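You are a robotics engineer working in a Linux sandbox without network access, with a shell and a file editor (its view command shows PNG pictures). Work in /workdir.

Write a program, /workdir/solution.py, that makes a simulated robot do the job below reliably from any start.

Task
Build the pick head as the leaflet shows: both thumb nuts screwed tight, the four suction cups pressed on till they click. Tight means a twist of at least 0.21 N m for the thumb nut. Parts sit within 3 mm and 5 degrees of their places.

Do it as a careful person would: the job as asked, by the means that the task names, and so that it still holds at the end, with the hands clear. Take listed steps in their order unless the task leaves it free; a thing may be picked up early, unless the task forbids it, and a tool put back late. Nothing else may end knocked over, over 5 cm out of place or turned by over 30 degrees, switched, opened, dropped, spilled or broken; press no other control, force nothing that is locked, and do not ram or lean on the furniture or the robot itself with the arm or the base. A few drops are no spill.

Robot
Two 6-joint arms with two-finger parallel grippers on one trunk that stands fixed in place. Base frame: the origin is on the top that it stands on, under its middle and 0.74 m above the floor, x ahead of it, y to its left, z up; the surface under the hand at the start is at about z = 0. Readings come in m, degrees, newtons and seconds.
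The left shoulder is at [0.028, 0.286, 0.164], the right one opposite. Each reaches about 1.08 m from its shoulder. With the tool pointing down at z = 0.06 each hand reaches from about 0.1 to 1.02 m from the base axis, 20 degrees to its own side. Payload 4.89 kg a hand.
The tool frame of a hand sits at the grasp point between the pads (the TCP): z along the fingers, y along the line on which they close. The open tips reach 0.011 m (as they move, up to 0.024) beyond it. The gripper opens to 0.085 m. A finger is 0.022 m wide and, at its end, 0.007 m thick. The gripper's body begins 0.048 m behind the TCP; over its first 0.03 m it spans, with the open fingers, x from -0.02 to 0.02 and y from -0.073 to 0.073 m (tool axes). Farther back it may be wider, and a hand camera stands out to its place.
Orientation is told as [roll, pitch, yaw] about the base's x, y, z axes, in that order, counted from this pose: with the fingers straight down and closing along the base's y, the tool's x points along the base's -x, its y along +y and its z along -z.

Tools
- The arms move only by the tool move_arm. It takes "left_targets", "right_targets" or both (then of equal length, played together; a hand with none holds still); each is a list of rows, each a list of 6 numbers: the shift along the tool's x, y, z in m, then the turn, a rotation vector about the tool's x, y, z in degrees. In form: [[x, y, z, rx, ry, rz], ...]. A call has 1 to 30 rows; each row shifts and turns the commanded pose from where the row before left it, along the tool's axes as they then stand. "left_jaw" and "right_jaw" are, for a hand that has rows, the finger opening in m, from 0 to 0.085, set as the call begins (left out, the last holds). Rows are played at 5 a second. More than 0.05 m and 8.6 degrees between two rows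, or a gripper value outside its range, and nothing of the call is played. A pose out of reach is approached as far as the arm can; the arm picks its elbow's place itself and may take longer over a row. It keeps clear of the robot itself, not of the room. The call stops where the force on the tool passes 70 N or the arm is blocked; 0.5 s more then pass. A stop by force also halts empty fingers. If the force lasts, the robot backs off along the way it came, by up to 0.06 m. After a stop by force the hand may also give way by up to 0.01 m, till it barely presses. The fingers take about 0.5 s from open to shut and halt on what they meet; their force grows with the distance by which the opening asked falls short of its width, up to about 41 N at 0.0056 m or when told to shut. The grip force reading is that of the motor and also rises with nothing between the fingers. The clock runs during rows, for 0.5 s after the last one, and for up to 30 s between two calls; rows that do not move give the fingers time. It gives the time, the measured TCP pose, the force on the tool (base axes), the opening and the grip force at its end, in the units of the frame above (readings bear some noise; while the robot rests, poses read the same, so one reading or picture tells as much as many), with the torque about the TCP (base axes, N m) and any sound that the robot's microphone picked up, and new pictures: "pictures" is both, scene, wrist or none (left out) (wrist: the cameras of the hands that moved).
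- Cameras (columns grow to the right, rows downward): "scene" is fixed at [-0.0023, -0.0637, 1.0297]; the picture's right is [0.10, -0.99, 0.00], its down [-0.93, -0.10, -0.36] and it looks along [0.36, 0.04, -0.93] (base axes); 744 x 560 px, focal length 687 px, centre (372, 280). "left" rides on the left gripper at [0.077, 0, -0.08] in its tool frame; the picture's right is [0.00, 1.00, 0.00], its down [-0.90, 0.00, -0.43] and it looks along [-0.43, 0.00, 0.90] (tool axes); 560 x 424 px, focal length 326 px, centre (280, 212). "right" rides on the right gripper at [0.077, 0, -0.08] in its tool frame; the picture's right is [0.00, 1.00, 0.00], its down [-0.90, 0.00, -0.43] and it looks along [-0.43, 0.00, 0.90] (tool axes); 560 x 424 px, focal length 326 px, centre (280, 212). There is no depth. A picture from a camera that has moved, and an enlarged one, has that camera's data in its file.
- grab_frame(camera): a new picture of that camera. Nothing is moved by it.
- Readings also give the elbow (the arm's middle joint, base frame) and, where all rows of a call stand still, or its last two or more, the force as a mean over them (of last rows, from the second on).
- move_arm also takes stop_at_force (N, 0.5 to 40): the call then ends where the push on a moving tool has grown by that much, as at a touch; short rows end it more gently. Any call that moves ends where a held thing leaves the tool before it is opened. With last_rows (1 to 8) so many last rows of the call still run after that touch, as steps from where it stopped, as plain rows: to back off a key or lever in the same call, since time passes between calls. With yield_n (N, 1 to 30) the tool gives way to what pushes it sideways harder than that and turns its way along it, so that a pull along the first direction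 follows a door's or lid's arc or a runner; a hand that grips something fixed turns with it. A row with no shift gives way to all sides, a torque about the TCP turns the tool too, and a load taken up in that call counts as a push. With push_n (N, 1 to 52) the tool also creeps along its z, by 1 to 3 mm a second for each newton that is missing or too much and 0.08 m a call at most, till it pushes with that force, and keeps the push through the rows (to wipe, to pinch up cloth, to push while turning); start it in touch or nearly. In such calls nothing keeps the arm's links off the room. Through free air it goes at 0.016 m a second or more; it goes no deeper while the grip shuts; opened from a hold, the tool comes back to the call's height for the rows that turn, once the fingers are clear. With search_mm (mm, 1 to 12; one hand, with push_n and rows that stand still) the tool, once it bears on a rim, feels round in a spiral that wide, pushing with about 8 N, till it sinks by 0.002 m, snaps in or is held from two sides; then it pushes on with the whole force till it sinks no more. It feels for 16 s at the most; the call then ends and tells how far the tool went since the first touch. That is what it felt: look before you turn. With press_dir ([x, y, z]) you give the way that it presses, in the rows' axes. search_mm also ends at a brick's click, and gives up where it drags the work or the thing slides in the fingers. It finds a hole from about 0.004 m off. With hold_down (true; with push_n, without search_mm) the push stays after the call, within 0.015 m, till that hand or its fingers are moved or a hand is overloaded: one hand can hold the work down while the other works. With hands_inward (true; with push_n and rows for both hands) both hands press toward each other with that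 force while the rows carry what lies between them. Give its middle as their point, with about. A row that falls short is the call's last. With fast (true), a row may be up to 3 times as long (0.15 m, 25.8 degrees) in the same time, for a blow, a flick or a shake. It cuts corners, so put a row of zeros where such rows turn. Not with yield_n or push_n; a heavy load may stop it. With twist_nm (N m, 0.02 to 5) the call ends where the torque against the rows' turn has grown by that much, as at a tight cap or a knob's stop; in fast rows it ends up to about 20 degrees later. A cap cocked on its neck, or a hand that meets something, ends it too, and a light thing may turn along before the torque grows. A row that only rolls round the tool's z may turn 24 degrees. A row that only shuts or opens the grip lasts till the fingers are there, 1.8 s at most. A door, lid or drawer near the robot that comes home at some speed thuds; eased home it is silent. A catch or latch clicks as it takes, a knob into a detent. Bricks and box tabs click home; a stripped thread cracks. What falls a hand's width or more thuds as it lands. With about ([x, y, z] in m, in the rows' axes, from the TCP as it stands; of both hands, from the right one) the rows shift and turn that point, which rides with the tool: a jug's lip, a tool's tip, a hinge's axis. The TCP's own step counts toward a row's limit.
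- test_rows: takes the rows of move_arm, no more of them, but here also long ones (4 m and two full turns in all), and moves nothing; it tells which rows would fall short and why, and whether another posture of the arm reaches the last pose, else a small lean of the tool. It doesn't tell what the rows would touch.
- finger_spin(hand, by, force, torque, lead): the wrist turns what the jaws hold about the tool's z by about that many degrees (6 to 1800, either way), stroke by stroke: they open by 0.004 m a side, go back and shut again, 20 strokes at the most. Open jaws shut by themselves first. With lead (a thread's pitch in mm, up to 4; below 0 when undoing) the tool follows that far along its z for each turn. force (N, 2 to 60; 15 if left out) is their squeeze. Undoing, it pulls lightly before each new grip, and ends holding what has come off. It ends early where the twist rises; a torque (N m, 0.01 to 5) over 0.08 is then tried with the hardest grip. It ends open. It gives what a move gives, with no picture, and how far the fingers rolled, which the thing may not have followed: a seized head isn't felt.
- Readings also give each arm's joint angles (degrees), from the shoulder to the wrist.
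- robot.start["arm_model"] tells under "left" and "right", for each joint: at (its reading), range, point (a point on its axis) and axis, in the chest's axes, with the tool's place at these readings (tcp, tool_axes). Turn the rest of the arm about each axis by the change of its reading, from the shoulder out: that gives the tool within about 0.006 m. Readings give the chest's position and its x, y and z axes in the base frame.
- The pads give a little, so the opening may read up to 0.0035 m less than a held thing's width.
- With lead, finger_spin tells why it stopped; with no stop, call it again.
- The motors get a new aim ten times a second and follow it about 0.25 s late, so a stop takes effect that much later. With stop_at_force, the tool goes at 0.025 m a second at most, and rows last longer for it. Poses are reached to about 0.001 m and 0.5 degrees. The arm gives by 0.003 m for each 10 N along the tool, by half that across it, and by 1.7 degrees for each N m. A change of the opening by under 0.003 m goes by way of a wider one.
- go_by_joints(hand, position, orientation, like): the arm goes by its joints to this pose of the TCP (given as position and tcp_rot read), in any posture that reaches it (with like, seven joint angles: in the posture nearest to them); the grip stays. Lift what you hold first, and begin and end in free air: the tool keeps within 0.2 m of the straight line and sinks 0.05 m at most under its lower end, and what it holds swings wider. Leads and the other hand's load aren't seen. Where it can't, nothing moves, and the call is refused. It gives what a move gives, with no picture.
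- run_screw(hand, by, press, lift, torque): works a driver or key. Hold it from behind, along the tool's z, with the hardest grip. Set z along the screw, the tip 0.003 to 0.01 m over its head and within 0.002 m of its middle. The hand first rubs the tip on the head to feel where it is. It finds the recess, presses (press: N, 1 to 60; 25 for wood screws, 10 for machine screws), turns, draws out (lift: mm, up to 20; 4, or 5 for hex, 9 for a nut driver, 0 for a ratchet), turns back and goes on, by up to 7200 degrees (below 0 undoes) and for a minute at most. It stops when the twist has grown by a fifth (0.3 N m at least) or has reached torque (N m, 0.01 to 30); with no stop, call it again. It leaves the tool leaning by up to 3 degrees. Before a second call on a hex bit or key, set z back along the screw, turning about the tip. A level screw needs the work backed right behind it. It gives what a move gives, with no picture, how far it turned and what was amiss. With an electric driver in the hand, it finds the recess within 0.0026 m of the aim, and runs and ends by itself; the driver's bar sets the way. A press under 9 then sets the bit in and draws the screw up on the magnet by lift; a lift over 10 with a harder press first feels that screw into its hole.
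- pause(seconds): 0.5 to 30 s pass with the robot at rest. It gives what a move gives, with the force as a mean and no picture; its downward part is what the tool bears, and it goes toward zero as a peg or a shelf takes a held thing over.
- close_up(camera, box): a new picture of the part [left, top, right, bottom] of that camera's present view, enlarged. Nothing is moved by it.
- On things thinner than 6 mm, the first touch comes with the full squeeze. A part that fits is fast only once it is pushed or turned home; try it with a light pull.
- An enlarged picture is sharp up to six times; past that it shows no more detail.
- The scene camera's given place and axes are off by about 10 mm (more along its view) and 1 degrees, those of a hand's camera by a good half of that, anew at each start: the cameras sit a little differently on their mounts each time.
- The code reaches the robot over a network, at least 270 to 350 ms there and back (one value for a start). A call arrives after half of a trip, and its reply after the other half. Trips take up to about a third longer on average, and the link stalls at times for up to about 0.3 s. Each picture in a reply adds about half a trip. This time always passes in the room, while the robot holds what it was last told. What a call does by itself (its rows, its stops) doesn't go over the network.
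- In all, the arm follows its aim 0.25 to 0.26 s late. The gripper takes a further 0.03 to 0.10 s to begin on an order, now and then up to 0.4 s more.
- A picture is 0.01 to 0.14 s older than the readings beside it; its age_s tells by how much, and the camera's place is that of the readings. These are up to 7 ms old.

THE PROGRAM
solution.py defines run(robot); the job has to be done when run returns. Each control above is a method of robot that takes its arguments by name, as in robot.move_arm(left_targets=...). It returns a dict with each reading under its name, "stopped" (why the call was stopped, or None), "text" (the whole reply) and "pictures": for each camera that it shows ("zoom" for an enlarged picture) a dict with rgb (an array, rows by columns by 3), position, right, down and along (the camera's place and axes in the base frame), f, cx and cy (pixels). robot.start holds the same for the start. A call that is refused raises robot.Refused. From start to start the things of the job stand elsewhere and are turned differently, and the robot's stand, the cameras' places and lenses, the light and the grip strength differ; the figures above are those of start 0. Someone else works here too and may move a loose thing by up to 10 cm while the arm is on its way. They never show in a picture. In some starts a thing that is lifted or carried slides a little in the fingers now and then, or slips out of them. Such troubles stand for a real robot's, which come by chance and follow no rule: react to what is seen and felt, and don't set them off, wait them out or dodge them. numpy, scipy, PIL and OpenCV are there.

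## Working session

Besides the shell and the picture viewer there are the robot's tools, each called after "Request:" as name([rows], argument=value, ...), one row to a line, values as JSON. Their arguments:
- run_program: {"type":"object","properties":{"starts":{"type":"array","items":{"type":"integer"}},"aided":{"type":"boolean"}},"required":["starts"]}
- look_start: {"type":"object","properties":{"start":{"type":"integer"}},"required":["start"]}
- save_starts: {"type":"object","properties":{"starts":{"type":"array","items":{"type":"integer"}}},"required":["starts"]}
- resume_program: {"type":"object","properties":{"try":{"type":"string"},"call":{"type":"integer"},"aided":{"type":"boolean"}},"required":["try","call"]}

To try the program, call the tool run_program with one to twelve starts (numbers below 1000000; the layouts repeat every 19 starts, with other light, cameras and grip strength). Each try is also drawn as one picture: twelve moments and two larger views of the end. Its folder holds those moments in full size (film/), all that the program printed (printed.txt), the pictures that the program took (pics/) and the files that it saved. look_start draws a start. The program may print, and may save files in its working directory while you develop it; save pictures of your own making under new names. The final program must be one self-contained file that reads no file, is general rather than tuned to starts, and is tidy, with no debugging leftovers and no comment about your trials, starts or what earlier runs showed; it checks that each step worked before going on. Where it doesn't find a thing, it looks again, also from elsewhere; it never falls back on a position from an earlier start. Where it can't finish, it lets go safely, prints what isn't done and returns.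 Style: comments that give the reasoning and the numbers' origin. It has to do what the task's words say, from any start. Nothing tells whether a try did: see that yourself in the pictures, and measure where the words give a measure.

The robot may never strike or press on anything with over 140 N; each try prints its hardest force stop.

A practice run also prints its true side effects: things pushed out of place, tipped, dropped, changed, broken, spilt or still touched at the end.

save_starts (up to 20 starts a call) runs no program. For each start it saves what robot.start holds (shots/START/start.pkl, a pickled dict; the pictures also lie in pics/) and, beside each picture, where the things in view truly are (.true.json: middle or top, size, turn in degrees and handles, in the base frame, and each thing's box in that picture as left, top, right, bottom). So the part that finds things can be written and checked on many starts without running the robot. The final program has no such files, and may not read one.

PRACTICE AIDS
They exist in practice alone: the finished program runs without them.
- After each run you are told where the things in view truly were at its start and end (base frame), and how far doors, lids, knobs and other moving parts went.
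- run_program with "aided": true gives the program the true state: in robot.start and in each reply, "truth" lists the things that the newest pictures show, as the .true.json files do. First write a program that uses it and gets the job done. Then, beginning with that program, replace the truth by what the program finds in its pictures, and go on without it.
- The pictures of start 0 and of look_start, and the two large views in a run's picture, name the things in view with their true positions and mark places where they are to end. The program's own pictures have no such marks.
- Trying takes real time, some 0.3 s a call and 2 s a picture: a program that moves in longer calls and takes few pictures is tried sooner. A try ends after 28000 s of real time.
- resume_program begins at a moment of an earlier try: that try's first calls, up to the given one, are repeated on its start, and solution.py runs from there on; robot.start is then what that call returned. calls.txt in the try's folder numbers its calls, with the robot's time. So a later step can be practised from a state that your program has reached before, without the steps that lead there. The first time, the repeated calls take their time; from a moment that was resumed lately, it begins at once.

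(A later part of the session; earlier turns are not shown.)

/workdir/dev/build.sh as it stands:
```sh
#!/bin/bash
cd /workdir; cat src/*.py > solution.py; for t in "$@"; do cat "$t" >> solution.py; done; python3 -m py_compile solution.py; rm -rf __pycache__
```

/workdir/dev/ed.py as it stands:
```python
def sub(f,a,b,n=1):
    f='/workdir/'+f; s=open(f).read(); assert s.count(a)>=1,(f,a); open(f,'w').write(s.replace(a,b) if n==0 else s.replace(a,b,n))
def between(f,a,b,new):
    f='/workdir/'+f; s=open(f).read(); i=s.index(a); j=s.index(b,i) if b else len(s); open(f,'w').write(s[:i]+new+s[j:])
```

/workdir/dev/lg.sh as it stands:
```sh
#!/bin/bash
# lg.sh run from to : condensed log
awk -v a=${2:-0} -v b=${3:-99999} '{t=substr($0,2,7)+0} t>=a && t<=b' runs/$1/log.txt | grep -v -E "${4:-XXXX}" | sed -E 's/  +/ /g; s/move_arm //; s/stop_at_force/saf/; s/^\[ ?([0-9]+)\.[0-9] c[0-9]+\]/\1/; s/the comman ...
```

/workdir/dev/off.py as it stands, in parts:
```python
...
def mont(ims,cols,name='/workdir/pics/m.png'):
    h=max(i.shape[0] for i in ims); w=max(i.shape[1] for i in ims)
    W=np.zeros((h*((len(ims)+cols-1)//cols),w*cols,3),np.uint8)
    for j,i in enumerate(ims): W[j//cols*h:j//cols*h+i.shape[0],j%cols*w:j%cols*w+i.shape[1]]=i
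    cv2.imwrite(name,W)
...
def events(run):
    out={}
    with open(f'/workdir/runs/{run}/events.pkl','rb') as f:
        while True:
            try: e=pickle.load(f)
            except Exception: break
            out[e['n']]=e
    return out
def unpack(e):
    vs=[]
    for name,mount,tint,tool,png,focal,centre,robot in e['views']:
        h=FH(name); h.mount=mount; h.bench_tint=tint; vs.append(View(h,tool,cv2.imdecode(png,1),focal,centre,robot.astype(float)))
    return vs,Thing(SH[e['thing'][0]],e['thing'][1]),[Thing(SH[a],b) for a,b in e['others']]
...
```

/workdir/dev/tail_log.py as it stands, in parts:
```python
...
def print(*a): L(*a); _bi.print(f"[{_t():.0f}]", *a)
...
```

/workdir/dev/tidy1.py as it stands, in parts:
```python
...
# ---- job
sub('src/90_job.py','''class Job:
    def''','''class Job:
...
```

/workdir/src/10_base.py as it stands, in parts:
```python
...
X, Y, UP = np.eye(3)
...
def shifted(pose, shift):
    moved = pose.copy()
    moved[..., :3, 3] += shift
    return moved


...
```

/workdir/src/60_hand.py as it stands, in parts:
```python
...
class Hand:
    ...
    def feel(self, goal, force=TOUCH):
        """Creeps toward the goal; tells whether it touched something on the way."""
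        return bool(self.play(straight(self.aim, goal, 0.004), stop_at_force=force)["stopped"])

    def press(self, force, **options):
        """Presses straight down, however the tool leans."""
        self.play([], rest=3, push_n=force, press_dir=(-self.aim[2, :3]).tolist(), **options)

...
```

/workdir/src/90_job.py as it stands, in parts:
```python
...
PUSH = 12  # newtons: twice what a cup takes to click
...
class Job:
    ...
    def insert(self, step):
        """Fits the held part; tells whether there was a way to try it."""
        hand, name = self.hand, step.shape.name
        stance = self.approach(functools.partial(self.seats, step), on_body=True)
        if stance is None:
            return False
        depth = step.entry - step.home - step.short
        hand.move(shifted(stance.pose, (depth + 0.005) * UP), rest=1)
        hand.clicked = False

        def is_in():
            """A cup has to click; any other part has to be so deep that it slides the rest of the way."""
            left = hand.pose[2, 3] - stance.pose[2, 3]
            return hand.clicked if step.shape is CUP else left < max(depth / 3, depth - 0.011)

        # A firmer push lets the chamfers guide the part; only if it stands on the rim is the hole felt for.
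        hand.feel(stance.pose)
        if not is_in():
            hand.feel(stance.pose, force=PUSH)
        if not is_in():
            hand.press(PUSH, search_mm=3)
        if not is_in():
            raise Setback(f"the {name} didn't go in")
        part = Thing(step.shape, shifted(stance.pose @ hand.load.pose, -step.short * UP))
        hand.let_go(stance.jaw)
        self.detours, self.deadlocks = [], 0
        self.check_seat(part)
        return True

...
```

```bash
cd /workdir && for r in 032_start3555 033_start3555; do W=260 dev/lg.sh $r 400 1200 | grep -E "spin|seat nut|setback|tighten|pick nut|load nut"; echo; done; W=200 dev/lg.sh 032_start3555 520 680 | grep -A8 "tighten nut"
```

```text
425 #52 load nut [ 280.7 -194.1 135.9] t0.1 d[-0. -0. 0.] 0.0 L0.72
433 #55 seat nut [ 280.4 -194.9 71.5] t0.3 L0.85 
433 pick nut [ 511.1 -346.7 7. ] t0.0 right [ 511. -347. 26.] lean0 jaw40 f2 w28 gf2
456 setback: the thumb nut has left the fingers
480 pick nut [ 414.4 -373.7 13.3] t90.0 right [ 413. -374. 27.] lean0 jaw40 f0 w28 gf0
496 #59 load nut [ 379.3 -220.1 79.8] t90.1 d[ 0. -0. 0.] 0.0 L0.78
510 pick nut [ 372.4 -219.5 13.3] t90.0 right [ 372. -230. 28.] lean30 jaw40 f15 w28 gf2
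530 #62 load nut [280.9 3.9 136.4] t0.1 d[0. 0. 0.] 0.0 L0.66
539 #65 seat nut [280.2 5.5 71.4] t0.2 L0.85 
539 tighten nut [-100. 0. 71.] t0.0
543 #66 tighten/track_body body [280.5 -95. 35.5] t0.0 d[ 0.2 -0.7] -0.2 L0.88 
547 finger_spin r {'by': 1800, 'lead': 1.25, 'torque': 0.32} at [ 280. -194.7 88.2] [-0.1, 0.2, -135.7] op42.0 F[0.1, -0.1, 0.5] T0.0 fingers rolled: 1050.0 strokes: 7
607 finger_spin r {'by': 1800, 'lead': 1.25, 'torque': 0.32} at [ 278.8 -195.1 85.2] [0.4, 0.2, -136.1] op42.0 F[0.2, 0.0, 0.0] T0.0 fingers rolled: 1080.0 strokes: 7
676 finger_spin r {'by': 1800, 'lead': 1.25, 'torque': 0.32} at [ 276.9 -195.5 84.4] [0.1, 0.7, 152.2] op42.9 F[-0.3, -0.1, 0.4] T0.01 fingers rolled: 477.0 strokes: 8 stopped: the twist at the wrist rose to the torque asked for
747 #68 seat nut [ 278.1 -196.2 67.4] t0.2 L0.68 
747 setback: the nut didn't come tight
765 tighten nut [-100. 0. 67.5] t0.0
770 #70 tighten/track_body body [278.8 -95.9 35.5] t0.0 d[-0.3 0. ] -0.0 L0.90 
774 finger_spin r {'by': 1800, 'lead': 1.25, 'torque': 0.32} at [ 275.5 -197.1 89.9] [0.2, 0.1, -123.9] op42.0 F[-0.3, -0.4, 0.3] T0.02 fingers rolled: 1040.0 strokes: 7
844 finger_spin r {'by': 1800, 'lead': 1.25, 'torque': 0.32} at [ 275.3 -196.6 89.8] [-0.3, 0.2, 119.4] op41.9 F[-0.7, 0.3, -0.2] T-0.01 fingers rolled: 513.0 strokes: 8
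910 finger_spin r {'by': 1800, 'lead': 1.25, 'torque': 0.32} at [ 273.8 -196.4 89.7] [0.2, -0.7, 17.1] op42.3 F[0.6, 0.3, 0.6] T0.01 fingers rolled: 664.0 strokes: 7 stopped: the twist at the wrist rose to the torque asked for
974 #72 seat nut [ 274. -196.4 64.4] t0.1 L0.85 
974 tighten nut [100. 0. 71.] t0.0
977 #73 tighten/track_body body [277.1 -96. 35.5] t0.0 d[-0.2 0.4] 0.1 L0.93 
981 finger_spin r {'by': 1800, 'lead': 1.25, 'torque': 0.32} at [279.2 3.6 88.7] [-0.7, 0.2, -106.9] op42.0 F[-0.6, -0.2, 0.6] T0.0 fingers rolled: 1050.0 strokes: 7
1042 finger_spin r {'by': 1800, 'lead': 1.25, 'torque': 0.32} at [278.8 3.1 84. ] [-0.2, 0.7, -107.2] op42.0 F[-0.5, -0.9, 0.0] T0.0 fingers rolled: 1080.0 strokes: 7
1111 finger_spin r {'by': 1800, 'lead': 1.25, 'torque': 0.32} at [277.8 3.4 81.8] [-0.7, 0.3, 152.1] op41.6 F[-0.6, -0.1, 0.7] T-0.02 fingers rolled: 455.0 strokes: 8 stopped: the twist at the wrist rose to the torque asked for
1182 #75 seat nut [277.5 3.7 63.5] t0.3 L0.69 

544 pick nut [ 511.5 -346.2 7. ] t0.0 right [ 512. -346. 26.] lean0 jaw40 f2 w28 gf2
565 #63 load nut [ 279.5 -194.5 135.4] t0.1 d[0. 0. 0.] 0.0 L0.75
573 #66 seat nut [ 280.2 -195.2 70.9] t0.3 L0.83 
573 pick nut [ 137. -303.3 7. ] t0.0 left [ 140. -299. 28.] lean15 jaw40 f13 w28 gf4
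605 #69 load nut [280.4 4.5 137.2] t0.4 d[ 0. 0. -0.] 0.0 L0.81
614 #72 seat nut [280.9 5.1 71.5] t0.4 L0.85 
614 tighten nut [-100. 0. 71.] t0.0
620 #73 tighten/track_body body [280. -95.1 35.5] t0.0 d[-0.7 -0.1] 0.1 L0.93 
624 finger_spin l {'by': 1800, 'lead': 1.25, 'torque': 0.32} at [ 279.8 -195.4 89.3] [-0.6, 0.1, 149.8] op41.9 g0.1 F[0.6, -0.1, -0.1] T0.0 fingers rolled: 1050.0 strokes: 7
685 finger_spin l {'by': 1800, 'lead': 1.25, 'torque': 0.32} at [ 279.5 -195.3 85.6] [0.1, 0.8, 149.6] op41.9 g0.0 F[-0.7, -1.0, 0.1] T-0.01 fingers rolled: 1080.0 strokes: 7
754 finger_spin l {'by': 1800, 'lead': 1.25, 'torque': 0.32} at [ 278.8 -195. 83.7] [-0.4, 0.0, 9.7] op41.9 g0.1 F[0.1, -0.1, -0.1] T0.01 fingers rolled: 733.0 strokes: 9
839 finger_spin l {'by': 1800, 'lead': 1.25, 'torque': 0.23} at [ 278.9 -195. 83.6] [-0.2, -0.1, 8.7] op41.9 g0.2 F[0.5, 0.0, -0.4] T0.02 fingers rolled: 1.0 strokes: 2 stopped: the twist at the wrist rose to the torque asked for
853 #75 seat nut [ 278.2 -195.3 64.5] t0.2 L0.75 
853 tighten nut [100. 0. 71.] t0.0
865 #76 tighten/track_body body [279.4 -95.4 35.5] t0.0 d[0.1 0.3] 0.1 L0.92 
869 finger_spin r {'by': 1800, 'lead': 1.25, 'torque': 0.32} at [280.1 5. 88.6] [0.3, 0.3, -105.6] op41.5 g0.0 F[0.4, 0.0, -0.1] T0.0 fingers rolled: 1050.0 strokes: 7
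930 finger_spin r {'by': 1800, 'lead': 1.25, 'torque': 0.32} at [279.1 5.3 85.2] [0.8, 0.0, -105.3] op41.5 g0.0 F[0.1, -0.6, 0.9] T0.01 fingers rolled: 1080.0 strokes: 7
998 finger_spin r {'by': 1800, 'lead': 1.25, 'torque': 0.32} at [278.5 5. 84.1] [0.0, 0.4, 148.4] op41.5 g0.2 F[-0.3, 0.5, -0.7] T-0.02 fingers rolled: 281.0 strokes: 5 stopped: the twist at the wrist rose to the torque asked for
1046 #78 seat nut [278.9 5.1 64.7] t0.1 L0.78 

539 tighten nut [-100. 0. 71.] t0.0
543 #66 tighten/track_body body [280.5 -95. 35.5] t0.0 d[ 0.2 -0.7] -0.2 L0.88 
545 r {'saf': 6} at [ 280.9 -195. 91.8] [-0.1, 0.1, 14.8] op35.8 F[-0.5, 0.0, -0.2] T-0.01
547 finger_spin r {'by': 1800, 'lead': 1.25, 'torque': 0.32} at [ 280. -194.7 88.2] [-0.1, 0.2, -135.7] op42.0 F[0.1, -0.1, 0.5] T0.0 fingers rolled: 1050.0 strokes: 7
607 finger_spin r {'by': 1800, 'lead': 1.25, 'torque': 0.32} at [ 278.8 -195.1 85.2] [0.4, 0.2, -136.1] op42.0 F[0.2, 0.0, 0.0] T0.0 fingers rolled: 1080.0 strokes: 7
676 finger_spin r {'by': 1800, 'lead': 1.25, 'torque': 0.32} at [ 276.9 -195.5 84.4] [0.1, 0.7, 152.2] op42.9 F[-0.3, -0.1, 0.4] T0.01 fingers rolled: 477.0 strokes: 8 stopped: the twist at the wrist 
```

```bash
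cd /workdir && grep -h -A2 "torque asked for" runs/0[23]*/log.txt | grep "seat nut" | sed -E 's/.*seat nut \[(.*)\] t.*/\1/' | awk '{print $3}' | sort -n | tr '\n' ' '; echo; grep -E "plate" runs/032_start3555/log.txt | cut -c1-200; W=250 dev/lg.sh 032_start3555 745 780; cd dev && OMP_NUM_THREADS=1 timeout 100 python3 - <<'E'
from off import *
E=events('032_start3555'); ims=[]
for n in (55,68,72,75):
    vs,t,o=unpack(E[n]); ims.append(vs[0].rgb[...,::-1])
for n in (66,70):
    vs,t,o=unpack(E[n]); ims.append(vs[0].rgb[...,::-1])
ims=[cv2.resize(i,(560,424)) for i in ims]
mont(ims,3)
E
```

```text
61. 62.1 62.1 62.2 62.5 62.5 62.6 63. 63.1 63.2 63.2 63.2 63.2 63.2 63.3 63.3 63.4 63.4 63.4 63.5 63.5 63.5 63.5 63.6 63.6 63.6 63.6 63.7 63.7 63.7 63.7 63.7 63.7 63.7 63.8 63.8 63.9 63.9 63.9 64. 64. 64. 64. 64.1 64.1 64.1 64.2 64.2 64.2 64.2 64.3 64.3 64.3 64.3 64.3 64.4 64.4 64.4 64.4 64.4 64.4 64.4 64.4 64.4 64.4 64.5 64.5 64.5 64.5 64.5 64.5 64.6 64.6 64.6 64.6 64.6 64.6 64.6 64.6 64.6 64.6 64.7 64.7 64.7 64.7 64.7 64.7 64.7 64.7 64.7 64.7 64.7 64.8 64.8 64.8 64.8 64.8 64.8 64.9 64.9 64.9 65. 65. 65. 65. 65. 65.1 65.1 65.1 65.2 65.2 65.2 65.2 65.3 65.3 65.4 65.4 65.4 65.4 65.5 65.6 65.7 65.9 66.2 66.3 66.6 67.4 
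[ 149.2 c54]   #4 _rck/recheck plate [378.4 -81.8  18. ] t0.0 d[0.3 0.7] -0.1 L0.60 
[ 368.3 c190] pick plate [378.4 -81.8  18. ] t0.0 right [378. -82.  32.] lean0 jaw42 f0 w30 gf0
[ 373.2 c193]   #45 _rck/recheck plate [378.4 -81.8  18. ] t0.0 d[-0.  0.] -0.0 L0.98 
[ 384.1 c200]   #46 load plate [344.7 -95.6 118.5] t0.1 d[-0.  0.  0.] 0.0 L0.89
[ 394.9 c208]   #49 seat plate [280.4 -94.9  52.3] t0.2 L0.89 
747 #67 sight_on_body/track_body body [279.2 -95.9 35.5] t0.0 d[-1.3 -0.9] -0.5 L0.87 
747 #68 seat nut [ 278.1 -196.2 67.4] t0.2 L0.68 
747 setback: the nut didn't come tight
747 recover
750 review [ 281. -194. 71.]
765 #69 review/track_body body [279. -95.9 35.5] t0.0 d[-0.2 -0. ] -0.3 L0.92 
765 spot_parts
765 tighten nut [-100. 0. 67.5] t0.0
770 #70 tighten/track_body body [278.8 -95.9 35.5] t0.0 d[-0.3 0. ] -0.0 L0.90 
773 r {'saf': 6} at [ 277.3 -196.1 88.6] [0.0, 0.1, 14.2] op35.5 F[0.5, 0.0, -0.4] T0.04
774 finger_spin r {'by': 1800, 'lead': 1.25, 'torque': 0.32} at [ 275.5 -197.1 89.9] [0.2, 0.1, -123.9] op42.0 F[-0.3, -0.4, 0.3] T0.02 fingers rolled: 1040.0 strokes: 7
```

View /workdir/pics/m.png

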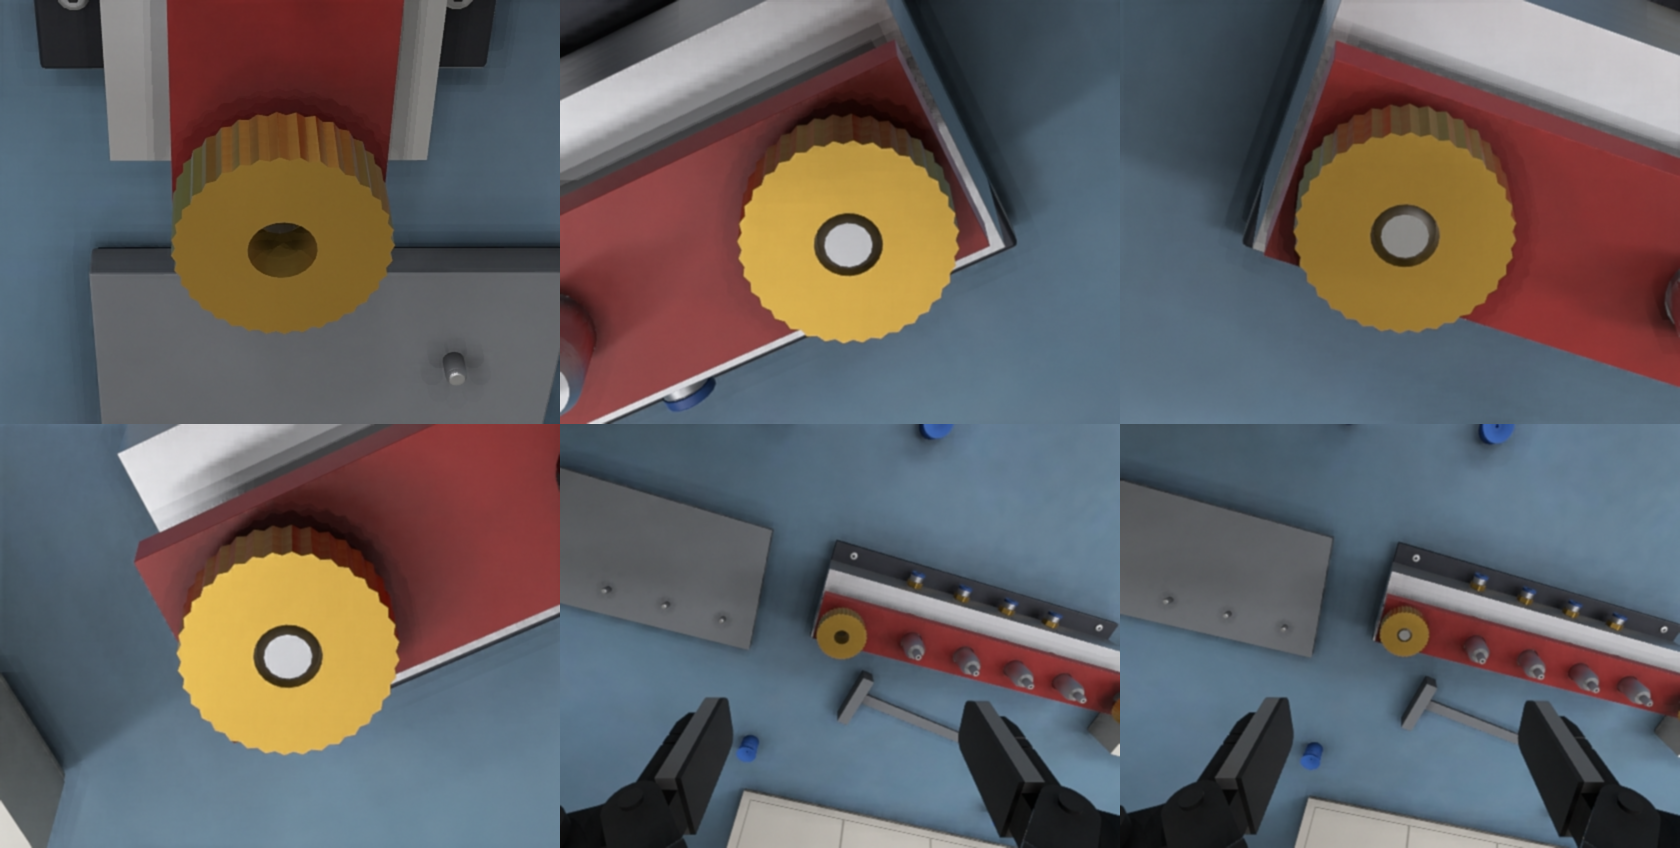

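```bash
cd /workdir && python3 - <<'E'
import sys; sys.path.insert(0,'dev')
from ed import *
sub('src/90_job.py','''            hand.press(PUSH, search_mm=3)
        if not is_in():
''','''            hand.press(PUSH, search_mm=3)
        if not is_in():  # feeling for the hole may end just short of a click; the arm gives 4 mm under the push
            hand.feel(shifted(hand.aim, -0.005 * UP), force=PUSH)
        if not is_in():
''')
E
rm -rf dev/src_v28; cp -r src dev/src_v28; dev/build.sh dev/tail_log.py; python3 -c "
for s in (4001,4136,4272,4405,4541,4678,4810,4947,5082,5219,5354,5491): print(s,s%19,end='; ')"
```

```text
4001 11; 4136 13; 4272 16; 4405 16; 4541 0; 4678 4; 4810 3; 4947 7; 5082 9; 5219 13; 5354 15; 5491 0; 
```

Request:
run_program(starts=[4001,4136,4272,4406,4542,4678,4810,4947,5082,5224,5354,5493])

```text
start 4001: the program ran to its end; ended at 923 s after 339 calls; force stops 0; side effects: none; picture: runs/034_start4001/film.png
truly, at the start (base frame, m): guide bush middle [0.199, 0.294, 0.014], turned -111.0 degrees; nozzle stem middle [0.406, 0.151, 0.029], turned -43.0 degrees; guide bush middle [0.446, 0.071, 0.014], turned -44.0 degrees; nozzle stem middle [0.11, 0.181, 0.029], turned -24.0 degrees; guide bush middle [0.224, 0.158, 0.014], turned 57.0 degrees; nozzle stem middle [0.284, 0.216, 0.036], turned 162.0 degrees; guide bush middle [0.236, 0.395, 0.014], turned -29.0 degrees; nozzle stem middle [0.393, 0.201, 0.029], turned 145.0 degrees; keeper plate middle [0.38, -0.032, 0.018], turned -89.0 degrees; suction cup middle [0.337, -0.337, 0.019], turned -10.0 degrees; suction cup middle [0.47, -0.224, 0.009], turned -174.0 degrees; suction cup middle [0.556, -0.252, 0.009], turned -4.0 degrees; thumb nut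 middle [0.153, 0.051, 0.007], turned -92.0 degrees; thumb nut middle [0.135, -0.084, 0.007], turned -138.0 degrees; leaflet middle [0.593, 0.015, 0.133], turned -92.0 degrees; plate rest middle [0.38, -0.032, 0.007], turned -89.0 degrees
truly, at the end (base frame, m): guide bush middle [0.278, -0.013, 0.032], turned -78.0 degrees; nozzle stem middle [0.279, 0.058, 0.049], turned -87.0 degrees; guide bush middle [0.278, 0.022, 0.032], turned -55.0 degrees; guide bush middle [0.279, 0.058, 0.032], turned 36.0 degrees; nozzle stem middle [0.278, 0.023, 0.049], turned 104.0 degrees; guide bush middle [0.278, -0.05, 0.032], turned 122.0 degrees; nozzle stem middle [0.278, -0.013, 0.049], turned 166.0 degrees; keeper plate middle [0.278, 0.004, 0.053], turned -90.0 degrees; suction cup middle [0.278, -0.013, 0.081], turned 144.0 degrees; suction cup middle [0.278, -0.05, 0.081], turned -90.0 degrees; suction cup middle [0.278, 0.023, 0.081], turned 1.0 degrees; suction cup middle [0.279, 0.058, 0.081], turned 153.0 degrees; thumb nut middle [0.279, 0.104, 0.064], turned -105.0 degrees; thumb nut middle [0.278, -0.096, 0.064], turned -155.0 degrees
[923] the pick head is built
[923] fitted 15 real 1043 cpu 32 calls 339

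start 4136: the program ran to its end; ended at 944 s after 354 calls; force stops 0; side effects: none; picture: runs/034_start4136/film.png
truly, at the start (base frame, m): guide bush middle [0.187, 0.189, 0.014], turned 105.0 degrees; nozzle stem middle [0.426, 0.177, 0.029], turned -45.0 degrees; guide bush middle [0.446, 0.128, 0.014], turned 53.0 degrees; nozzle stem middle [0.483, 0.22, 0.029], turned -3.0 degrees; guide bush middle [0.17, -0.028, 0.014], turned -124.0 degrees; nozzle stem middle [0.376, 0.186, 0.029], turned 37.0 degrees; guide bush middle [0.371, 0.325, 0.014], turned -57.0 degrees; keeper plate middle [0.42, -0.018, 0.018], turned -89.0 degrees; suction cup middle [0.442, -0.179, 0.009], turned -116.0 degrees; suction cup middle [0.165, 0.011, 0.009], turned -88.0 degrees; suction cup middle [0.355, 0.022, 0.009], turned 33.0 degrees; suction cup middle [0.163, -0.111, 0.009], turned -6.0 degrees; thumb nut middle [0.32, -0.38, 0.007], turned -176.0 degrees; thumb nut middle [0.171, -0.286, 0.007], turned 170.0 degrees; leaflet middle [0.611, -0.072, 0.133], turned -88.0 degrees; plate rest middle [0.42, -0.018, 0.007], turned -89.0 degrees
truly, at the end (base frame, m): nozzle stem middle [0.279, 0.024, 0.049], turned -34.0 degrees; nozzle stem middle [0.279, -0.012, 0.049], turned -11.0 degrees; nozzle stem middle [0.279, 0.06, 0.049], turned 31.0 degrees; nozzle stem middle [0.279, -0.048, 0.049], turned 74.0 degrees; keeper plate middle [0.279, 0.005, 0.053], turned -90.0 degrees; suction cup middle [0.279, 0.06, 0.081], turned -95.0 degrees; suction cup middle [0.279, -0.048, 0.081], turned -95.0 degrees; suction cup middle [0.279, -0.012, 0.081], turned 8.0 degrees; suction cup middle [0.279, 0.024, 0.081], turned 30.0 degrees;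 thumb nut middle [0.279, 0.106, 0.064], turned 112.0 degrees; thumb nut middle [0.279, -0.094, 0.064], turned 137.0 degrees
[229] setback: the fingers didn't get the guide bush
[944] the pick head is built
[944] fitted 15 real 1109 cpu 29 calls 354

start 4272: the program ran to its end; ended at 1073 s after 344 calls; force stops 0; side effects: none; picture: runs/034_start4272/film.png
truly, at the start (base frame, m): guide bush middle [0.389, 0.206, 0.014], turned 25.0 degrees; nozzle stem middle [0.15, 0.078, 0.029], turned 179.0 degrees; guide bush middle [0.401, 0.081, 0.014], turned -118.0 degrees; guide bush middle [0.327, 0.23, 0.014], turned 25.0 degrees; guide bush middle [0.125, 0.216, 0.014], turned -164.0 degrees; keeper plate middle [0.344, -0.033, 0.018], turned -86.0 degrees; suction cup middle [0.095, -0.096, 0.009], turned 101.0 degrees; suction cup middle [0.202, -0.157, 0.009], turned 158.0 degrees; suction cup middle [0.138, -0.202, 0.009], turned 115.0 degrees; suction cup middle [0.106, -0.026, 0.009], turned -123.0 degrees; thumb nut middle [0.028, -0.224, 0.007], turned -78.0 degrees; thumb nut middle [0.188, -0.284, 0.013], turned 127.0 degrees; yellow plug-in card middle [0.34, 0.562, 0.028], turned 0.0 degrees; red plug-in card middle [0.34, 0.478, 0.028], turned 0.0 degrees; leaflet middle [0.562, 0.041, 0.133], turned -95.0 degrees; leaflet middle [0.524, 0.775, 0.133], turned -90.0 degrees
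truly, at the end (base frame, m): guide bush middle [0.229, -0.048, 0.032], turned 48.0 degrees; nozzle stem middle [0.228, 0.059, 0.049], turned 153.0 degrees; nozzle stem middle [0.229, -0.048, 0.049], turned 160.0 degrees; guide bush middle [0.228, -0.012, 0.032], turned -25.0 degrees; nozzle stem middle [0.228, -0.012, 0.049], turned 1.0 degrees; nozzle stem middle [0.228, 0.024, 0.049], turned -120.0 degrees; keeper plate middle [0.228, 0.006, 0.053], turned -90.0 degrees; suction cup middle [0.228, 0.059, 0.081], turned 76.0 degrees; suction cup middle [0.229, -0.048, 0.081], turned 166.0 degrees; suction cup middle [0.228, -0.012, 0.081], turned 150.0 degrees; suction cup middle [0.228, 0.024, 0.081], turned -12.0 degrees; thumb nut middle [0.227, 0.106, 0.064], turned -128.0 degrees; thumb nut middle [0.229, -0.094, 0.064], turned 98.0 degrees
[1073] the pick head is built
[1073] fitted 15 real 1258 cpu 62 calls 344

start 4406: the program ran to its end; ended at 1058 s after 377 calls; force stops 0; side effects: none; picture: runs/034_start4406/film.png
truly, at the start (base frame, m): guide bush middle [0.33, 0.401, 0.014], turned 90.0 degrees; guide bush middle [0.43, 0.284, 0.014], turned 57.0 degrees; guide bush middle [0.226, 0.258, 0.014], turned -109.0 degrees; nozzle stem middle [0.383, 0.247, 0.029], turned -137.0 degrees; guide bush middle [0.419, 0.196, 0.014], turned 121.0 degrees; nozzle stem middle [0.246, 0.393, 0.029], turned -54.0 degrees; keeper plate middle [0.418, 0.042, 0.018], turned -100.0 degrees; suction cup middle [0.109, -0.006, 0.009], turned -78.0 degrees; suction cup middle [0.178, -0.161, 0.009], turned -161.0 degrees; suction cup middle [0.453, -0.124, 0.009], turned 80.0 degrees; thumb nut middle [0.416, -0.34, 0.007],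 turned -174.0 degrees; thumb nut middle [0.169, -0.352, 0.007], turned -70.0 degrees; leaflet middle [0.6, 0.077, 0.133], turned -87.0 degrees; plate rest middle [0.418, 0.042, 0.007], turned -100.0 degrees; red plug-in card middle [0.39, 0.478, 0.028], turned 0.0 degrees; yellow plug-in card middle [0.39, 0.562, 0.028], turned 0.0 degrees
truly, at the end (base frame, m): nozzle stem middle [0.278, -0.012, 0.049], turned -167.0 degrees; nozzle stem middle [0.279, 0.059, 0.049], turned -67.0 degrees; guide bush middle [0.278, 0.023, 0.032], turned -168.0 degrees; nozzle stem middle [0.278, 0.023, 0.049], turned -102.0 degrees; guide bush middle [0.278, 0.059, 0.032], turned 140.0 degrees; nozzle stem middle [0.278, -0.048, 0.049], turned 121.0 degrees; keeper plate middle [0.279, 0.005, 0.053], turned -90.0 degrees; suction cup middle [0.279, 0.059, 0.081], turned -10.0 degrees; suction cup middle [0.278, -0.012, 0.081], turned 47.0 degrees; suction cup middle [0.278, -0.048, 0.081], turned -168.0 degrees; suction cup middle [0.278, 0.023, 0.081], turned 93.0 degrees; thumb nut middle [0.279, -0.094, 0.064], turned -118.0 degrees; thumb nut middle [0.278, 0.106, 0.064], turned -118.0 degrees
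[206] setback: the fingers didn't get the guide bush
[468] setback: the keeper plate didn't go in
[531] setback: the right arm fell short
[1058] the pick head is built
[1058] fitted 15 real 1190 cpu 38 calls 377

start 4542: the program ran to its end; ended at 340 s after 173 calls; force stops 0; side effects: none; picture: runs/034_start4542/film.png
truly, at the start (base frame, m): guide bush middle [0.444, 0.158, 0.014], turned -66.0 degrees; nozzle stem middle [0.153, 0.097, 0.029], turned -98.0 degrees; guide bush middle [0.194, 0.041, 0.014], turned 53.0 degrees; nozzle stem middle [0.207, 0.167, 0.029], turned -49.0 degrees; guide bush middle [0.432, 0.247, 0.014], turned -104.0 degrees; guide bush middle [0.415, 0.344, 0.014], turned 32.0 degrees; nozzle stem middle [0.373, 0.112, 0.029], turned -22.0 degrees; keeper plate middle [0.426, -0.023, 0.018], turned -86.0 degrees; suction cup middle [0.357, 0.031, 0.009], turned -35.0 degrees; suction cup middle [0.483, -0.232, 0.009], turned -79.0 degrees; suction cup middle [0.343, -0.149, 0.009], turned -14.0 degrees; suction cup middle [0.126, -0.206, 0.019], turned 134.0 degrees; thumb nut middle [0.191, -0.296, 0.017], turned 14.0 degrees; thumb nut middle [0.524, -0.222, 0.007], turned -97.0 degrees; leaflet middle [0.583, 0.045, 0.133], turned -92.0 degrees; red plug-in card middle [0.39, 0.478, 0.028], turned 0.0 degrees
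truly, at the end (base frame, m): guide bush middle [0.356, 0.203, 0.009], turned 49.0 degrees; nozzle stem middle [0.153, 0.097, 0.029], turned -98.0 degrees; guide bush middle [0.28, 0.023, 0.032], turned 69.0 degrees; nozzle stem middle [0.207, 0.167, 0.029], turned -49.0 degrees; guide bush middle [0.28, 0.059, 0.032], turned -161.0 degrees; nozzle stem middle [0.195, 0.376, 0.029], turned -82.0 degrees; guide bush middle [0.28, -0.013, 0.032], turned 99.0 degrees; nozzle stem middle [0.373, 0.112, 0.029], turned -22.0 degrees; keeper plate middle [0.426, -0.023, 0.018], turned -86.0 degrees; suction cup middle [0.357, 0.031, 0.009], turned -35.0 degrees; suction cup middle [0.483, -0.232, 0.009], turned -79.0 degrees; suction cup middle [0.343, -0.149, 0.009], turned -14.0 degrees; suction cup middle [0.126, -0.206, 0.019], turned 134.0 degrees; thumb nut middle [0.191, -0.296, 0.017], turned 14.0 degrees; thumb nut middle [0.524, -0.222, 0.007], turned -97.0 degrees
[156] setback: a guide bush isn't where it was
[250] setback: there is no room to grip a guide bush
[272] setback: there is no room to grip a guide bush
[297] setback: there is no room to grip a guide bush
[320] setback: there is no room to grip a guide bush
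[334] stopped: GiveUp('there is no room to grip a guide bush')
[340] not done: 1 x guide bush to fit, 4 x nozzle stem to fit, 1 x keeper plate to fit, 2 x thumb nut to fit, 4 x suction cup to fit
[340] fitted 3 real 332 cpu 22 calls 173

start 4678: the program ran to its end; ended at 964 s after 366 calls; force stops 0; side effects: none; picture: runs/034_start4678/film.png
truly, at the start (base frame, m): nozzle stem middle [0.321, 0.206, 0.029], turned -152.0 degrees; guide bush middle [0.148, 0.012, 0.014], turned 131.0 degrees; nozzle stem middle [0.364, 0.297, 0.008], turned 121.0 degrees; guide bush middle [0.351, 0.247, 0.014], turned 104.0 degrees; nozzle stem middle [0.343, 0.402, 0.029], turned -180.0 degrees; nozzle stem middle [0.139, 0.101, 0.029], turned -26.0 degrees; keeper plate middle [0.369, 0.042, 0.018], turned -79.0 degrees; suction cup middle [0.11, -0.163, 0.009], turned -123.0 degrees; suction cup middle [0.145, -0.118, 0.009], turned 62.0 degrees; suction cup middle [0.314, -0.108, 0.009], turned 128.0 degrees; suction cup middle [0.371, -0.15, 0.009], turned -63.0 degrees; thumb nut middle [0.065, -0.278, 0.007], turned 41.0 degrees; thumb nut middle [0.117, -0.233, 0.007], turned -95.0 degrees; leaflet middle [0.554, 0.027, 0.133], turned -89.0 degrees; leaflet middle [0.524, 0.775, 0.133], turned -90.0 degrees; plate rest middle [0.369, 0.042, 0.007], turned -79.0 degrees
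truly, at the end (base frame, m): nozzle stem middle [0.228, 0.022, 0.049], turned -121.0 degrees; nozzle stem middle [0.229, -0.049, 0.049], turned -139.0 degrees; nozzle stem middle [0.229, -0.012, 0.049], turned 24.0 degrees; nozzle stem middle [0.227, 0.06, 0.049], turned -15.0 degrees; keeper plate middle [0.228, 0.005, 0.053], turned -90.0 degrees; suction cup middle [0.227, 0.06, 0.081], turned -140.0 degrees; suction cup middle [0.228, 0.022, 0.081], turned 108.0 degrees; suction cup middle [0.229, -0.049, 0.081], turned 104.0 degrees; suction cup middle [0.229, -0.012, 0.081], turned -104.0 degrees; thumb nut middle [0.228, 0.105, 0.064], turned -14.0 degrees; thumb nut middle [0.229, -0.095, 0.064], turned -78.0 degrees
[964] the pick head is built
[964] fitted 15 real 1086 cpu 35 calls 366

start 4810: the program ran to its end; ended at 975 s after 390 calls; force stops 0; side effects: none; picture: runs/034_start4810/film.png
truly, at the start (base frame, m): guide bush middle [0.277, 0.359, 0.014], turned 100.0 degrees; nozzle stem middle [0.407, 0.264, 0.029], turned -112.0 degrees; nozzle stem middle [0.284, 0.155, 0.036], turned 117.0 degrees; guide bush middle [0.189, 0.061, 0.014], turned -14.0 degrees; nozzle stem middle [0.177, 0.109, 0.029], turned -48.0 degrees; guide bush middle [0.443, -0.044, 0.014], turned -53.0 degrees; nozzle stem middle [0.347, -0.122, 0.029], turned 68.0 degrees; keeper plate middle [0.389, 0.085, 0.018], turned -87.0 degrees; suction cup middle [0.196, -0.031, 0.009], turned 34.0 degrees; suction cup middle [0.124, 0.009, 0.009], turned 101.0 degrees; suction cup middle [0.384, -0.061, 0.009], turned 80.0 degrees; suction cup middle [0.171, -0.131, 0.009], turned -164.0 degrees; thumb nut middle [0.391, -0.111, 0.007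], turned 90.0 degrees; thumb nut middle [0.156, -0.27, 0.007], turned 97.0 degrees; leaflet middle [0.59, 0.076, 0.133], turned -96.0 degrees; peg board middle [0.295, -0.24, 0.008], turned -90.0 degrees
truly, at the end (base frame, m): nozzle stem middle [0.279, -0.013, 0.049], turned -161.0 degrees; guide bush middle [0.279, 0.06, 0.032], turned 47.0 degrees; nozzle stem middle [0.279, 0.024, 0.049], turned 120.0 degrees; guide bush middle [0.278, 0.023, 0.032], turned -21.0 degrees; nozzle stem middle [0.279, 0.06, 0.049], turned -56.0 degrees; nozzle stem middle [0.279, -0.049, 0.049], turned 57.0 degrees; keeper plate middle [0.279, 0.006, 0.053], turned -90.0 degrees; suction cup middle [0.279, -0.049, 0.081], turned 38.0 degrees; suction cup middle [0.279, 0.06, 0.081], turned 111.0 degrees; suction cup middle [0.279, -0.013, 0.081], turned 102.0 degrees; suction cup middle [0.279, 0.024, 0.081], turned -177.0 degrees; thumb nut middle [0.279, -0.095, 0.064], turned 76.0 degrees; thumb nut middle [0.278, 0.105, 0.064], turned 127.0 degrees
[182] setback: the guide bush has left the fingers
[364] setback: a nozzle stem isn't where it was
[975] the pick head is built
[975] fitted 15 real 1151 cpu 45 calls 390

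start 4947: the program ran to its end; ended at 1094 s after 416 calls; force stops 0; side effects: none; picture: runs/034_start4947/film.png
truly, at the start (base frame, m): guide bush middle [0.211, 0.261, 0.014], turned 16.0 degrees; nozzle stem middle [0.172, 0.204, 0.029], turned -16.0 degrees; guide bush middle [0.229, 0.123, 0.014], turned -117.0 degrees; nozzle stem middle [0.381, 0.245, 0.029], turned 130.0 degrees; guide bush middle [0.336, 0.302, 0.014], turned 73.0 degrees; nozzle stem middle [0.453, 0.205, 0.029], turned 112.0 degrees; guide bush middle [0.354, 0.096, 0.014], turned -20.0 degrees; nozzle stem middle [0.378, 0.35, 0.029], turned -47.0 degrees; keeper plate middle [0.433, -0.063, 0.018], turned -94.0 degrees; suction cup middle [0.205, -0.131, 0.009], turned 170.0 degrees; suction cup middle [0.23, -0.413, 0.009], turned -72.0 degrees; suction cup middle [0.325, -0.42, 0.009], turned 105.0 degrees; suction cup middle [0.236, -0.314, 0.008], turned 101.0 degrees; thumb nut middle [0.391, -0.29, 0.007], turned -24.0 degrees; thumb nut middle [0.268, -0.366, 0.017], turned -83.0 degrees; leaflet middle [0.609, -0.127, 0.133], turned -93.0 degrees
truly, at the end (base frame, m): guide bush middle [0.278, -0.062, 0.032], turned -66.0 degrees; nozzle stem middle [0.277, 0.01, 0.049], turned -68.0 degrees; nozzle stem middle [0.278, -0.026, 0.049], turned 92.0 degrees; guide bush middle [0.279, -0.099, 0.032], turned 109.0 degrees; nozzle stem middle [0.278, -0.062, 0.049], turned 167.0 degrees; guide bush middle [0.278, -0.027, 0.032], turned -58.0 degrees; nozzle stem middle [0.279, -0.099, 0.049], turned 5.0 degrees; keeper plate middle [0.279, -0.044, 0.053], turned -89.0 degrees; suction cup middle [0.279, -0.099, 0.081], turned 175.0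 degrees; suction cup middle [0.278, -0.026, 0.081], turned 5.0 degrees; suction cup middle [0.278, -0.062, 0.081], turned -165.0 degrees; suction cup middle [0.277, 0.01, 0.081], turned 138.0 degrees; thumb nut middle [0.279, -0.144, 0.064], turned 44.0 degrees; thumb nut middle [0.277, 0.056, 0.064], turned -105.0 degrees
[538] setback: the fingers didn't get the thumb nut
[1094] the pick head is built
[1094] fitted 15 real 1196 cpu 38 calls 416

start 5082: the program ran to its end; ended at 1714 s after 675 calls; force stops 0; side effects: none; picture: runs/034_start5082/film.png
truly, at the start (base frame, m): guide bush middle [0.393, 0.04, 0.014], turned -118.0 degrees; nozzle stem middle [0.443, -0.105, 0.029], turned -12.0 degrees; guide bush middle [0.356, 0.095, 0.014], turned 156.0 degrees; nozzle stem middle [0.414, -0.029, 0.029], turned -11.0 degrees; guide bush middle [0.177, -0.295, 0.014], turned -141.0 degrees; nozzle stem middle [0.379, -0.134, 0.029], turned 73.0 degrees; guide bush middle [0.177, -0.005, 0.014], turned 160.0 degrees; nozzle stem middle [0.319, -0.149, 0.029], turned 91.0 degrees; keeper plate middle [0.391, -0.296, 0.018], turned -82.0 degrees; suction cup middle [0.415, -0.547, 0.009], turned -44.0 degrees; suction cup middle [0.202, -0.617, 0.009], turned -153.0 degrees; suction cup middle [0.191, -0.533, 0.009], turned -39.0 degrees; suction cup middle [0.443, -0.446, 0.009], turned 86.0 degrees; thumb nut middle [0.127, -0.628, 0.007], turned -73.0 degrees; thumb nut middle [0.466, -0.628, 0.007], turned -4.0 degrees; nozzle rack middle [0.295, -0.05, 0.016], turned -90.0 degrees
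truly, at the end (base frame, m): guide bush middle [0.278, -0.349, 0.032], turned 134.0 degrees; nozzle stem middle [0.277, -0.349, 0.049], turned 150.0 degrees; guide bush middle [0.278, -0.313, 0.032], turned -55.0 degrees; nozzle stem middle [0.278, -0.241, 0.049], turned 30.0 degrees; nozzle stem middle [0.278, -0.277, 0.049], turned 61.0 degrees; guide bush middle [0.278, -0.277, 0.032], turned 125.0 degrees; nozzle stem middle [0.278, -0.313, 0.049], turned -91.0 degrees; keeper plate middle [0.278, -0.295, 0.053], turned -90.0 degrees; suction cup middle [0.277, -0.349, 0.081], turned -78.0 degrees; suction cup middle [0.278, -0.313, 0.081], turned -106.0 degrees; suction cup middle [0.278, -0.241, 0.081], turned 74.0 degrees; suction cup middle [0.278, -0.277, 0.081], turned 75.0 degrees; thumb nut middle [0.279, -0.395, 0.064], turned -87.0 degrees; thumb nut middle [0.277, -0.195, 0.064], turned 101.0 degrees
[186] setback: the fingers didn't get the guide bush
[271] setback: the guide bush has left the fingers
[316] setback: the guide bush has left the fingers
[463] setback: the guide bush has left the fingers
[585] setback: a nozzle stem isn't where it was
[645] setback: a nozzle stem isn't where it was
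[1714] the pick head is built
[1714] fitted 15 real 1800 cpu 98 calls 675

start 5224: the program ran to its end; ended at 1041 s after 394 calls; force stops 0; side effects: none; picture: runs/034_start5224/film.png
truly, at the start (base frame, m): guide bush middle [0.22, 0.115, 0.014], turned -166.0 degrees; nozzle stem middle [0.341, 0.361, 0.01], turned 34.0 degrees; guide bush middle [0.199, -0.054, 0.014], turned 113.0 degrees; nozzle stem middle [0.13, 0.096, 0.029], turned -105.0 degrees; guide bush middle [0.346, -0.101, 0.014], turned -68.0 degrees; nozzle stem middle [0.38, 0.153, 0.029], turned -78.0 degrees; guide bush middle [0.435, 0.196, 0.014], turned 123.0 degrees; nozzle stem middle [0.15, 0.288, 0.029], turned 53.0 degrees; keeper plate middle [0.434, -0.029, 0.018], turned -104.0 degrees; suction cup middle [0.147, -0.192, 0.009], turned 82.0 degrees; suction cup middle [0.157, -0.138, 0.009], turned 21.0 degrees; thumb nut middle [0.431, -0.223, 0.007], turned -58.0 degrees; thumb nut middle [0.373, -0.247, 0.007], turned -79.0 degrees; leaflet middle [0.616, -0.037, 0.133], turned -86.0 degrees; plate rest middle [0.434, -0.029, 0.007], turned -104.0 degrees; nozzle rack middle [0.303, 0.244, 0.016], turned -89.0 degrees
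truly, at the end (base frame, m): nozzle stem middle [0.277, -0.1, 0.049], turned 120.0 degrees; nozzle stem middle [0.278, 0.008, 0.049], turned -78.0 degrees; nozzle stem middle [0.278, -0.028, 0.049], turned -151.0 degrees; nozzle stem middle [0.278, -0.064, 0.049], turned 87.0 degrees; keeper plate middle [0.277, -0.046, 0.053], turned -90.0 degrees; suction cup middle [0.278, -0.064, 0.081], turned 74.0 degrees; suction cup middle [0.278, 0.008, 0.081], turned -131.0 degrees; suction cup middle [0.277, -0.1, 0.081], turned 22.0 degrees; suction cup middle [0.278, -0.028, 0.081], turned -147.0 degrees; thumb nut middle [0.278, 0.054, 0.064], turned 42.0 degrees; thumb nut middle [0.277, -0.146, 0.064], turned -115.0 degrees
[222] setback: a guide bush isn't where it was
[1002] setback: the right arm fell short
[1041] the pick head is built
[1041] fitted 15 real 1167 cpu 46 calls 394

start 5354: the program ran to its end; ended at 870 s after 339 calls; force stops 0; side effects: none; picture: runs/034_start5354/film.png
truly, at the start (base frame, m): guide bush middle [0.385, 0.149, 0.014], turned -99.0 degrees; nozzle stem middle [0.073, 0.162, 0.029], turned -10.0 degrees; guide bush middle [0.127, 0.206, 0.014], turned -145.0 degrees; nozzle stem middle [0.341, 0.148, 0.029], turned 65.0 degrees; guide bush middle [0.301, -0.031, 0.014], turned 10.0 degrees; guide bush middle [0.346, 0.279, 0.014], turned -159.0 degrees; nozzle stem middle [0.147, 0.012, 0.029], turned -80.0 degrees; keeper plate middle [0.35, 0.005, 0.018], turned -90.0 degrees; suction cup middle [0.315, -0.273, 0.009], turned -54.0 degrees; suction cup middle [0.349, -0.229, 0.009], turned -147.0 degrees; suction cup middle [0.411, -0.016, 0.009], turned 122.0 degrees; suction cup middle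 [0.179, -0.265, 0.019], turned -76.0 degrees; thumb nut middle [0.408, -0.119, 0.007], turned -73.0 degrees; thumb nut middle [0.2, -0.141, 0.017], turned -99.0 degrees; leaflet middle [0.554, -0.045, 0.133], turned -92.0 degrees; red plug-in card middle [0.34, 0.478, 0.028], turned 0.0 degrees
truly, at the end (base frame, m): nozzle stem middle [0.228, -0.049, 0.049], turned 13.0 degrees; nozzle stem middle [0.228, 0.023, 0.049], turned 93.0 degrees; nozzle stem middle [0.229, -0.012, 0.049], turned 151.0 degrees; nozzle stem middle [0.228, 0.06, 0.049], turned -77.0 degrees; keeper plate middle [0.228, 0.005, 0.053], turned -89.0 degrees; suction cup middle [0.228, 0.06, 0.081], turned 44.0 degrees; suction cup middle [0.228, -0.049, 0.081], turned 171.0 degrees; suction cup middle [0.229, -0.012, 0.081], turned 83.0 degrees; suction cup middle [0.228, 0.023, 0.081], turned -57.0 degrees; thumb nut middle [0.227, 0.106, 0.064], turned -111.0 degrees; thumb nut middle [0.23, -0.094, 0.064], turned -123.0 degrees
[870] the pick head is built
[870] fitted 15 real 1023 cpu 30 calls 339

start 5493: the program ran to its end; ended at 1023 s after 400 calls; force stops 0; side effects: none; picture: runs/034_start5493/film.png
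truly, at the start (base frame, m): guide bush middle [0.379, 0.241, 0.014], turned 104.0 degrees; nozzle stem middle [0.086, 0.051, 0.029], turned 146.0 degrees; guide bush middle [0.206, 0.204, 0.014], turned 49.0 degrees; nozzle stem middle [0.141, 0.143, 0.029], turned -75.0 degrees; guide bush middle [0.216, 0.156, 0.014], turned -143.0 degrees; nozzle stem middle [0.193, 0.043, 0.029], turned 38.0 degrees; guide bush middle [0.388, 0.068, 0.014], turned -56.0 degrees; nozzle stem middle [0.452, 0.101, 0.029], turned -95.0 degrees; keeper plate middle [0.378, -0.082, 0.018], turned -100.0 degrees; suction cup middle [0.464, 0.031, 0.009], turned -176.0 degrees; suction cup middle [0.158, -0.172, 0.009], turned 177.0 degrees; suction cup middle [0.171, -0.26, 0.009], turned 12.0 degrees; suction cup middle [0.446, -0.237, 0.009], turned 19.0 degrees; thumb nut middle [0.512, -0.346, 0.007], turned -78.0 degrees; red plug-in card middle [0.39, 0.378, 0.028], turned 0.0 degrees; leaflet middle [0.611, -0.025, 0.133], turned -92.0 degrees
truly, at the end (base frame, m): nozzle stem middle [0.278, -0.149, 0.049], turned 91.0 degrees; nozzle stem middle [0.278, -0.113, 0.049], turned -42.0 degrees; nozzle stem middle [0.278, -0.041, 0.049], turned 4.0 degrees; nozzle stem middle [0.278, -0.077, 0.049], turned -108.0 degrees; keeper plate middle [0.278, -0.095, 0.053], turned -90.0 degrees; suction cup middle [0.278, -0.041, 0.081], turned 146.0 degrees; suction cup middle [0.278, -0.149, 0.081], turned -164.0 degrees; suction cup middle [0.278, -0.113, 0.081], turned 3.0 degrees; suction cup middle [0.278, -0.077, 0.081], turned -17.0 degrees; thumb nut middle [0.278, 0.005, 0.064], turned -61.0 degrees; thumb nut middle [0.277, -0.195, 0.064], turned 19.0 degrees
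[160] setback: the guide bush has left the fingers
[1023] the pick head is built
[1023] fitted 15 real 1180 cpu 40 calls 400
```

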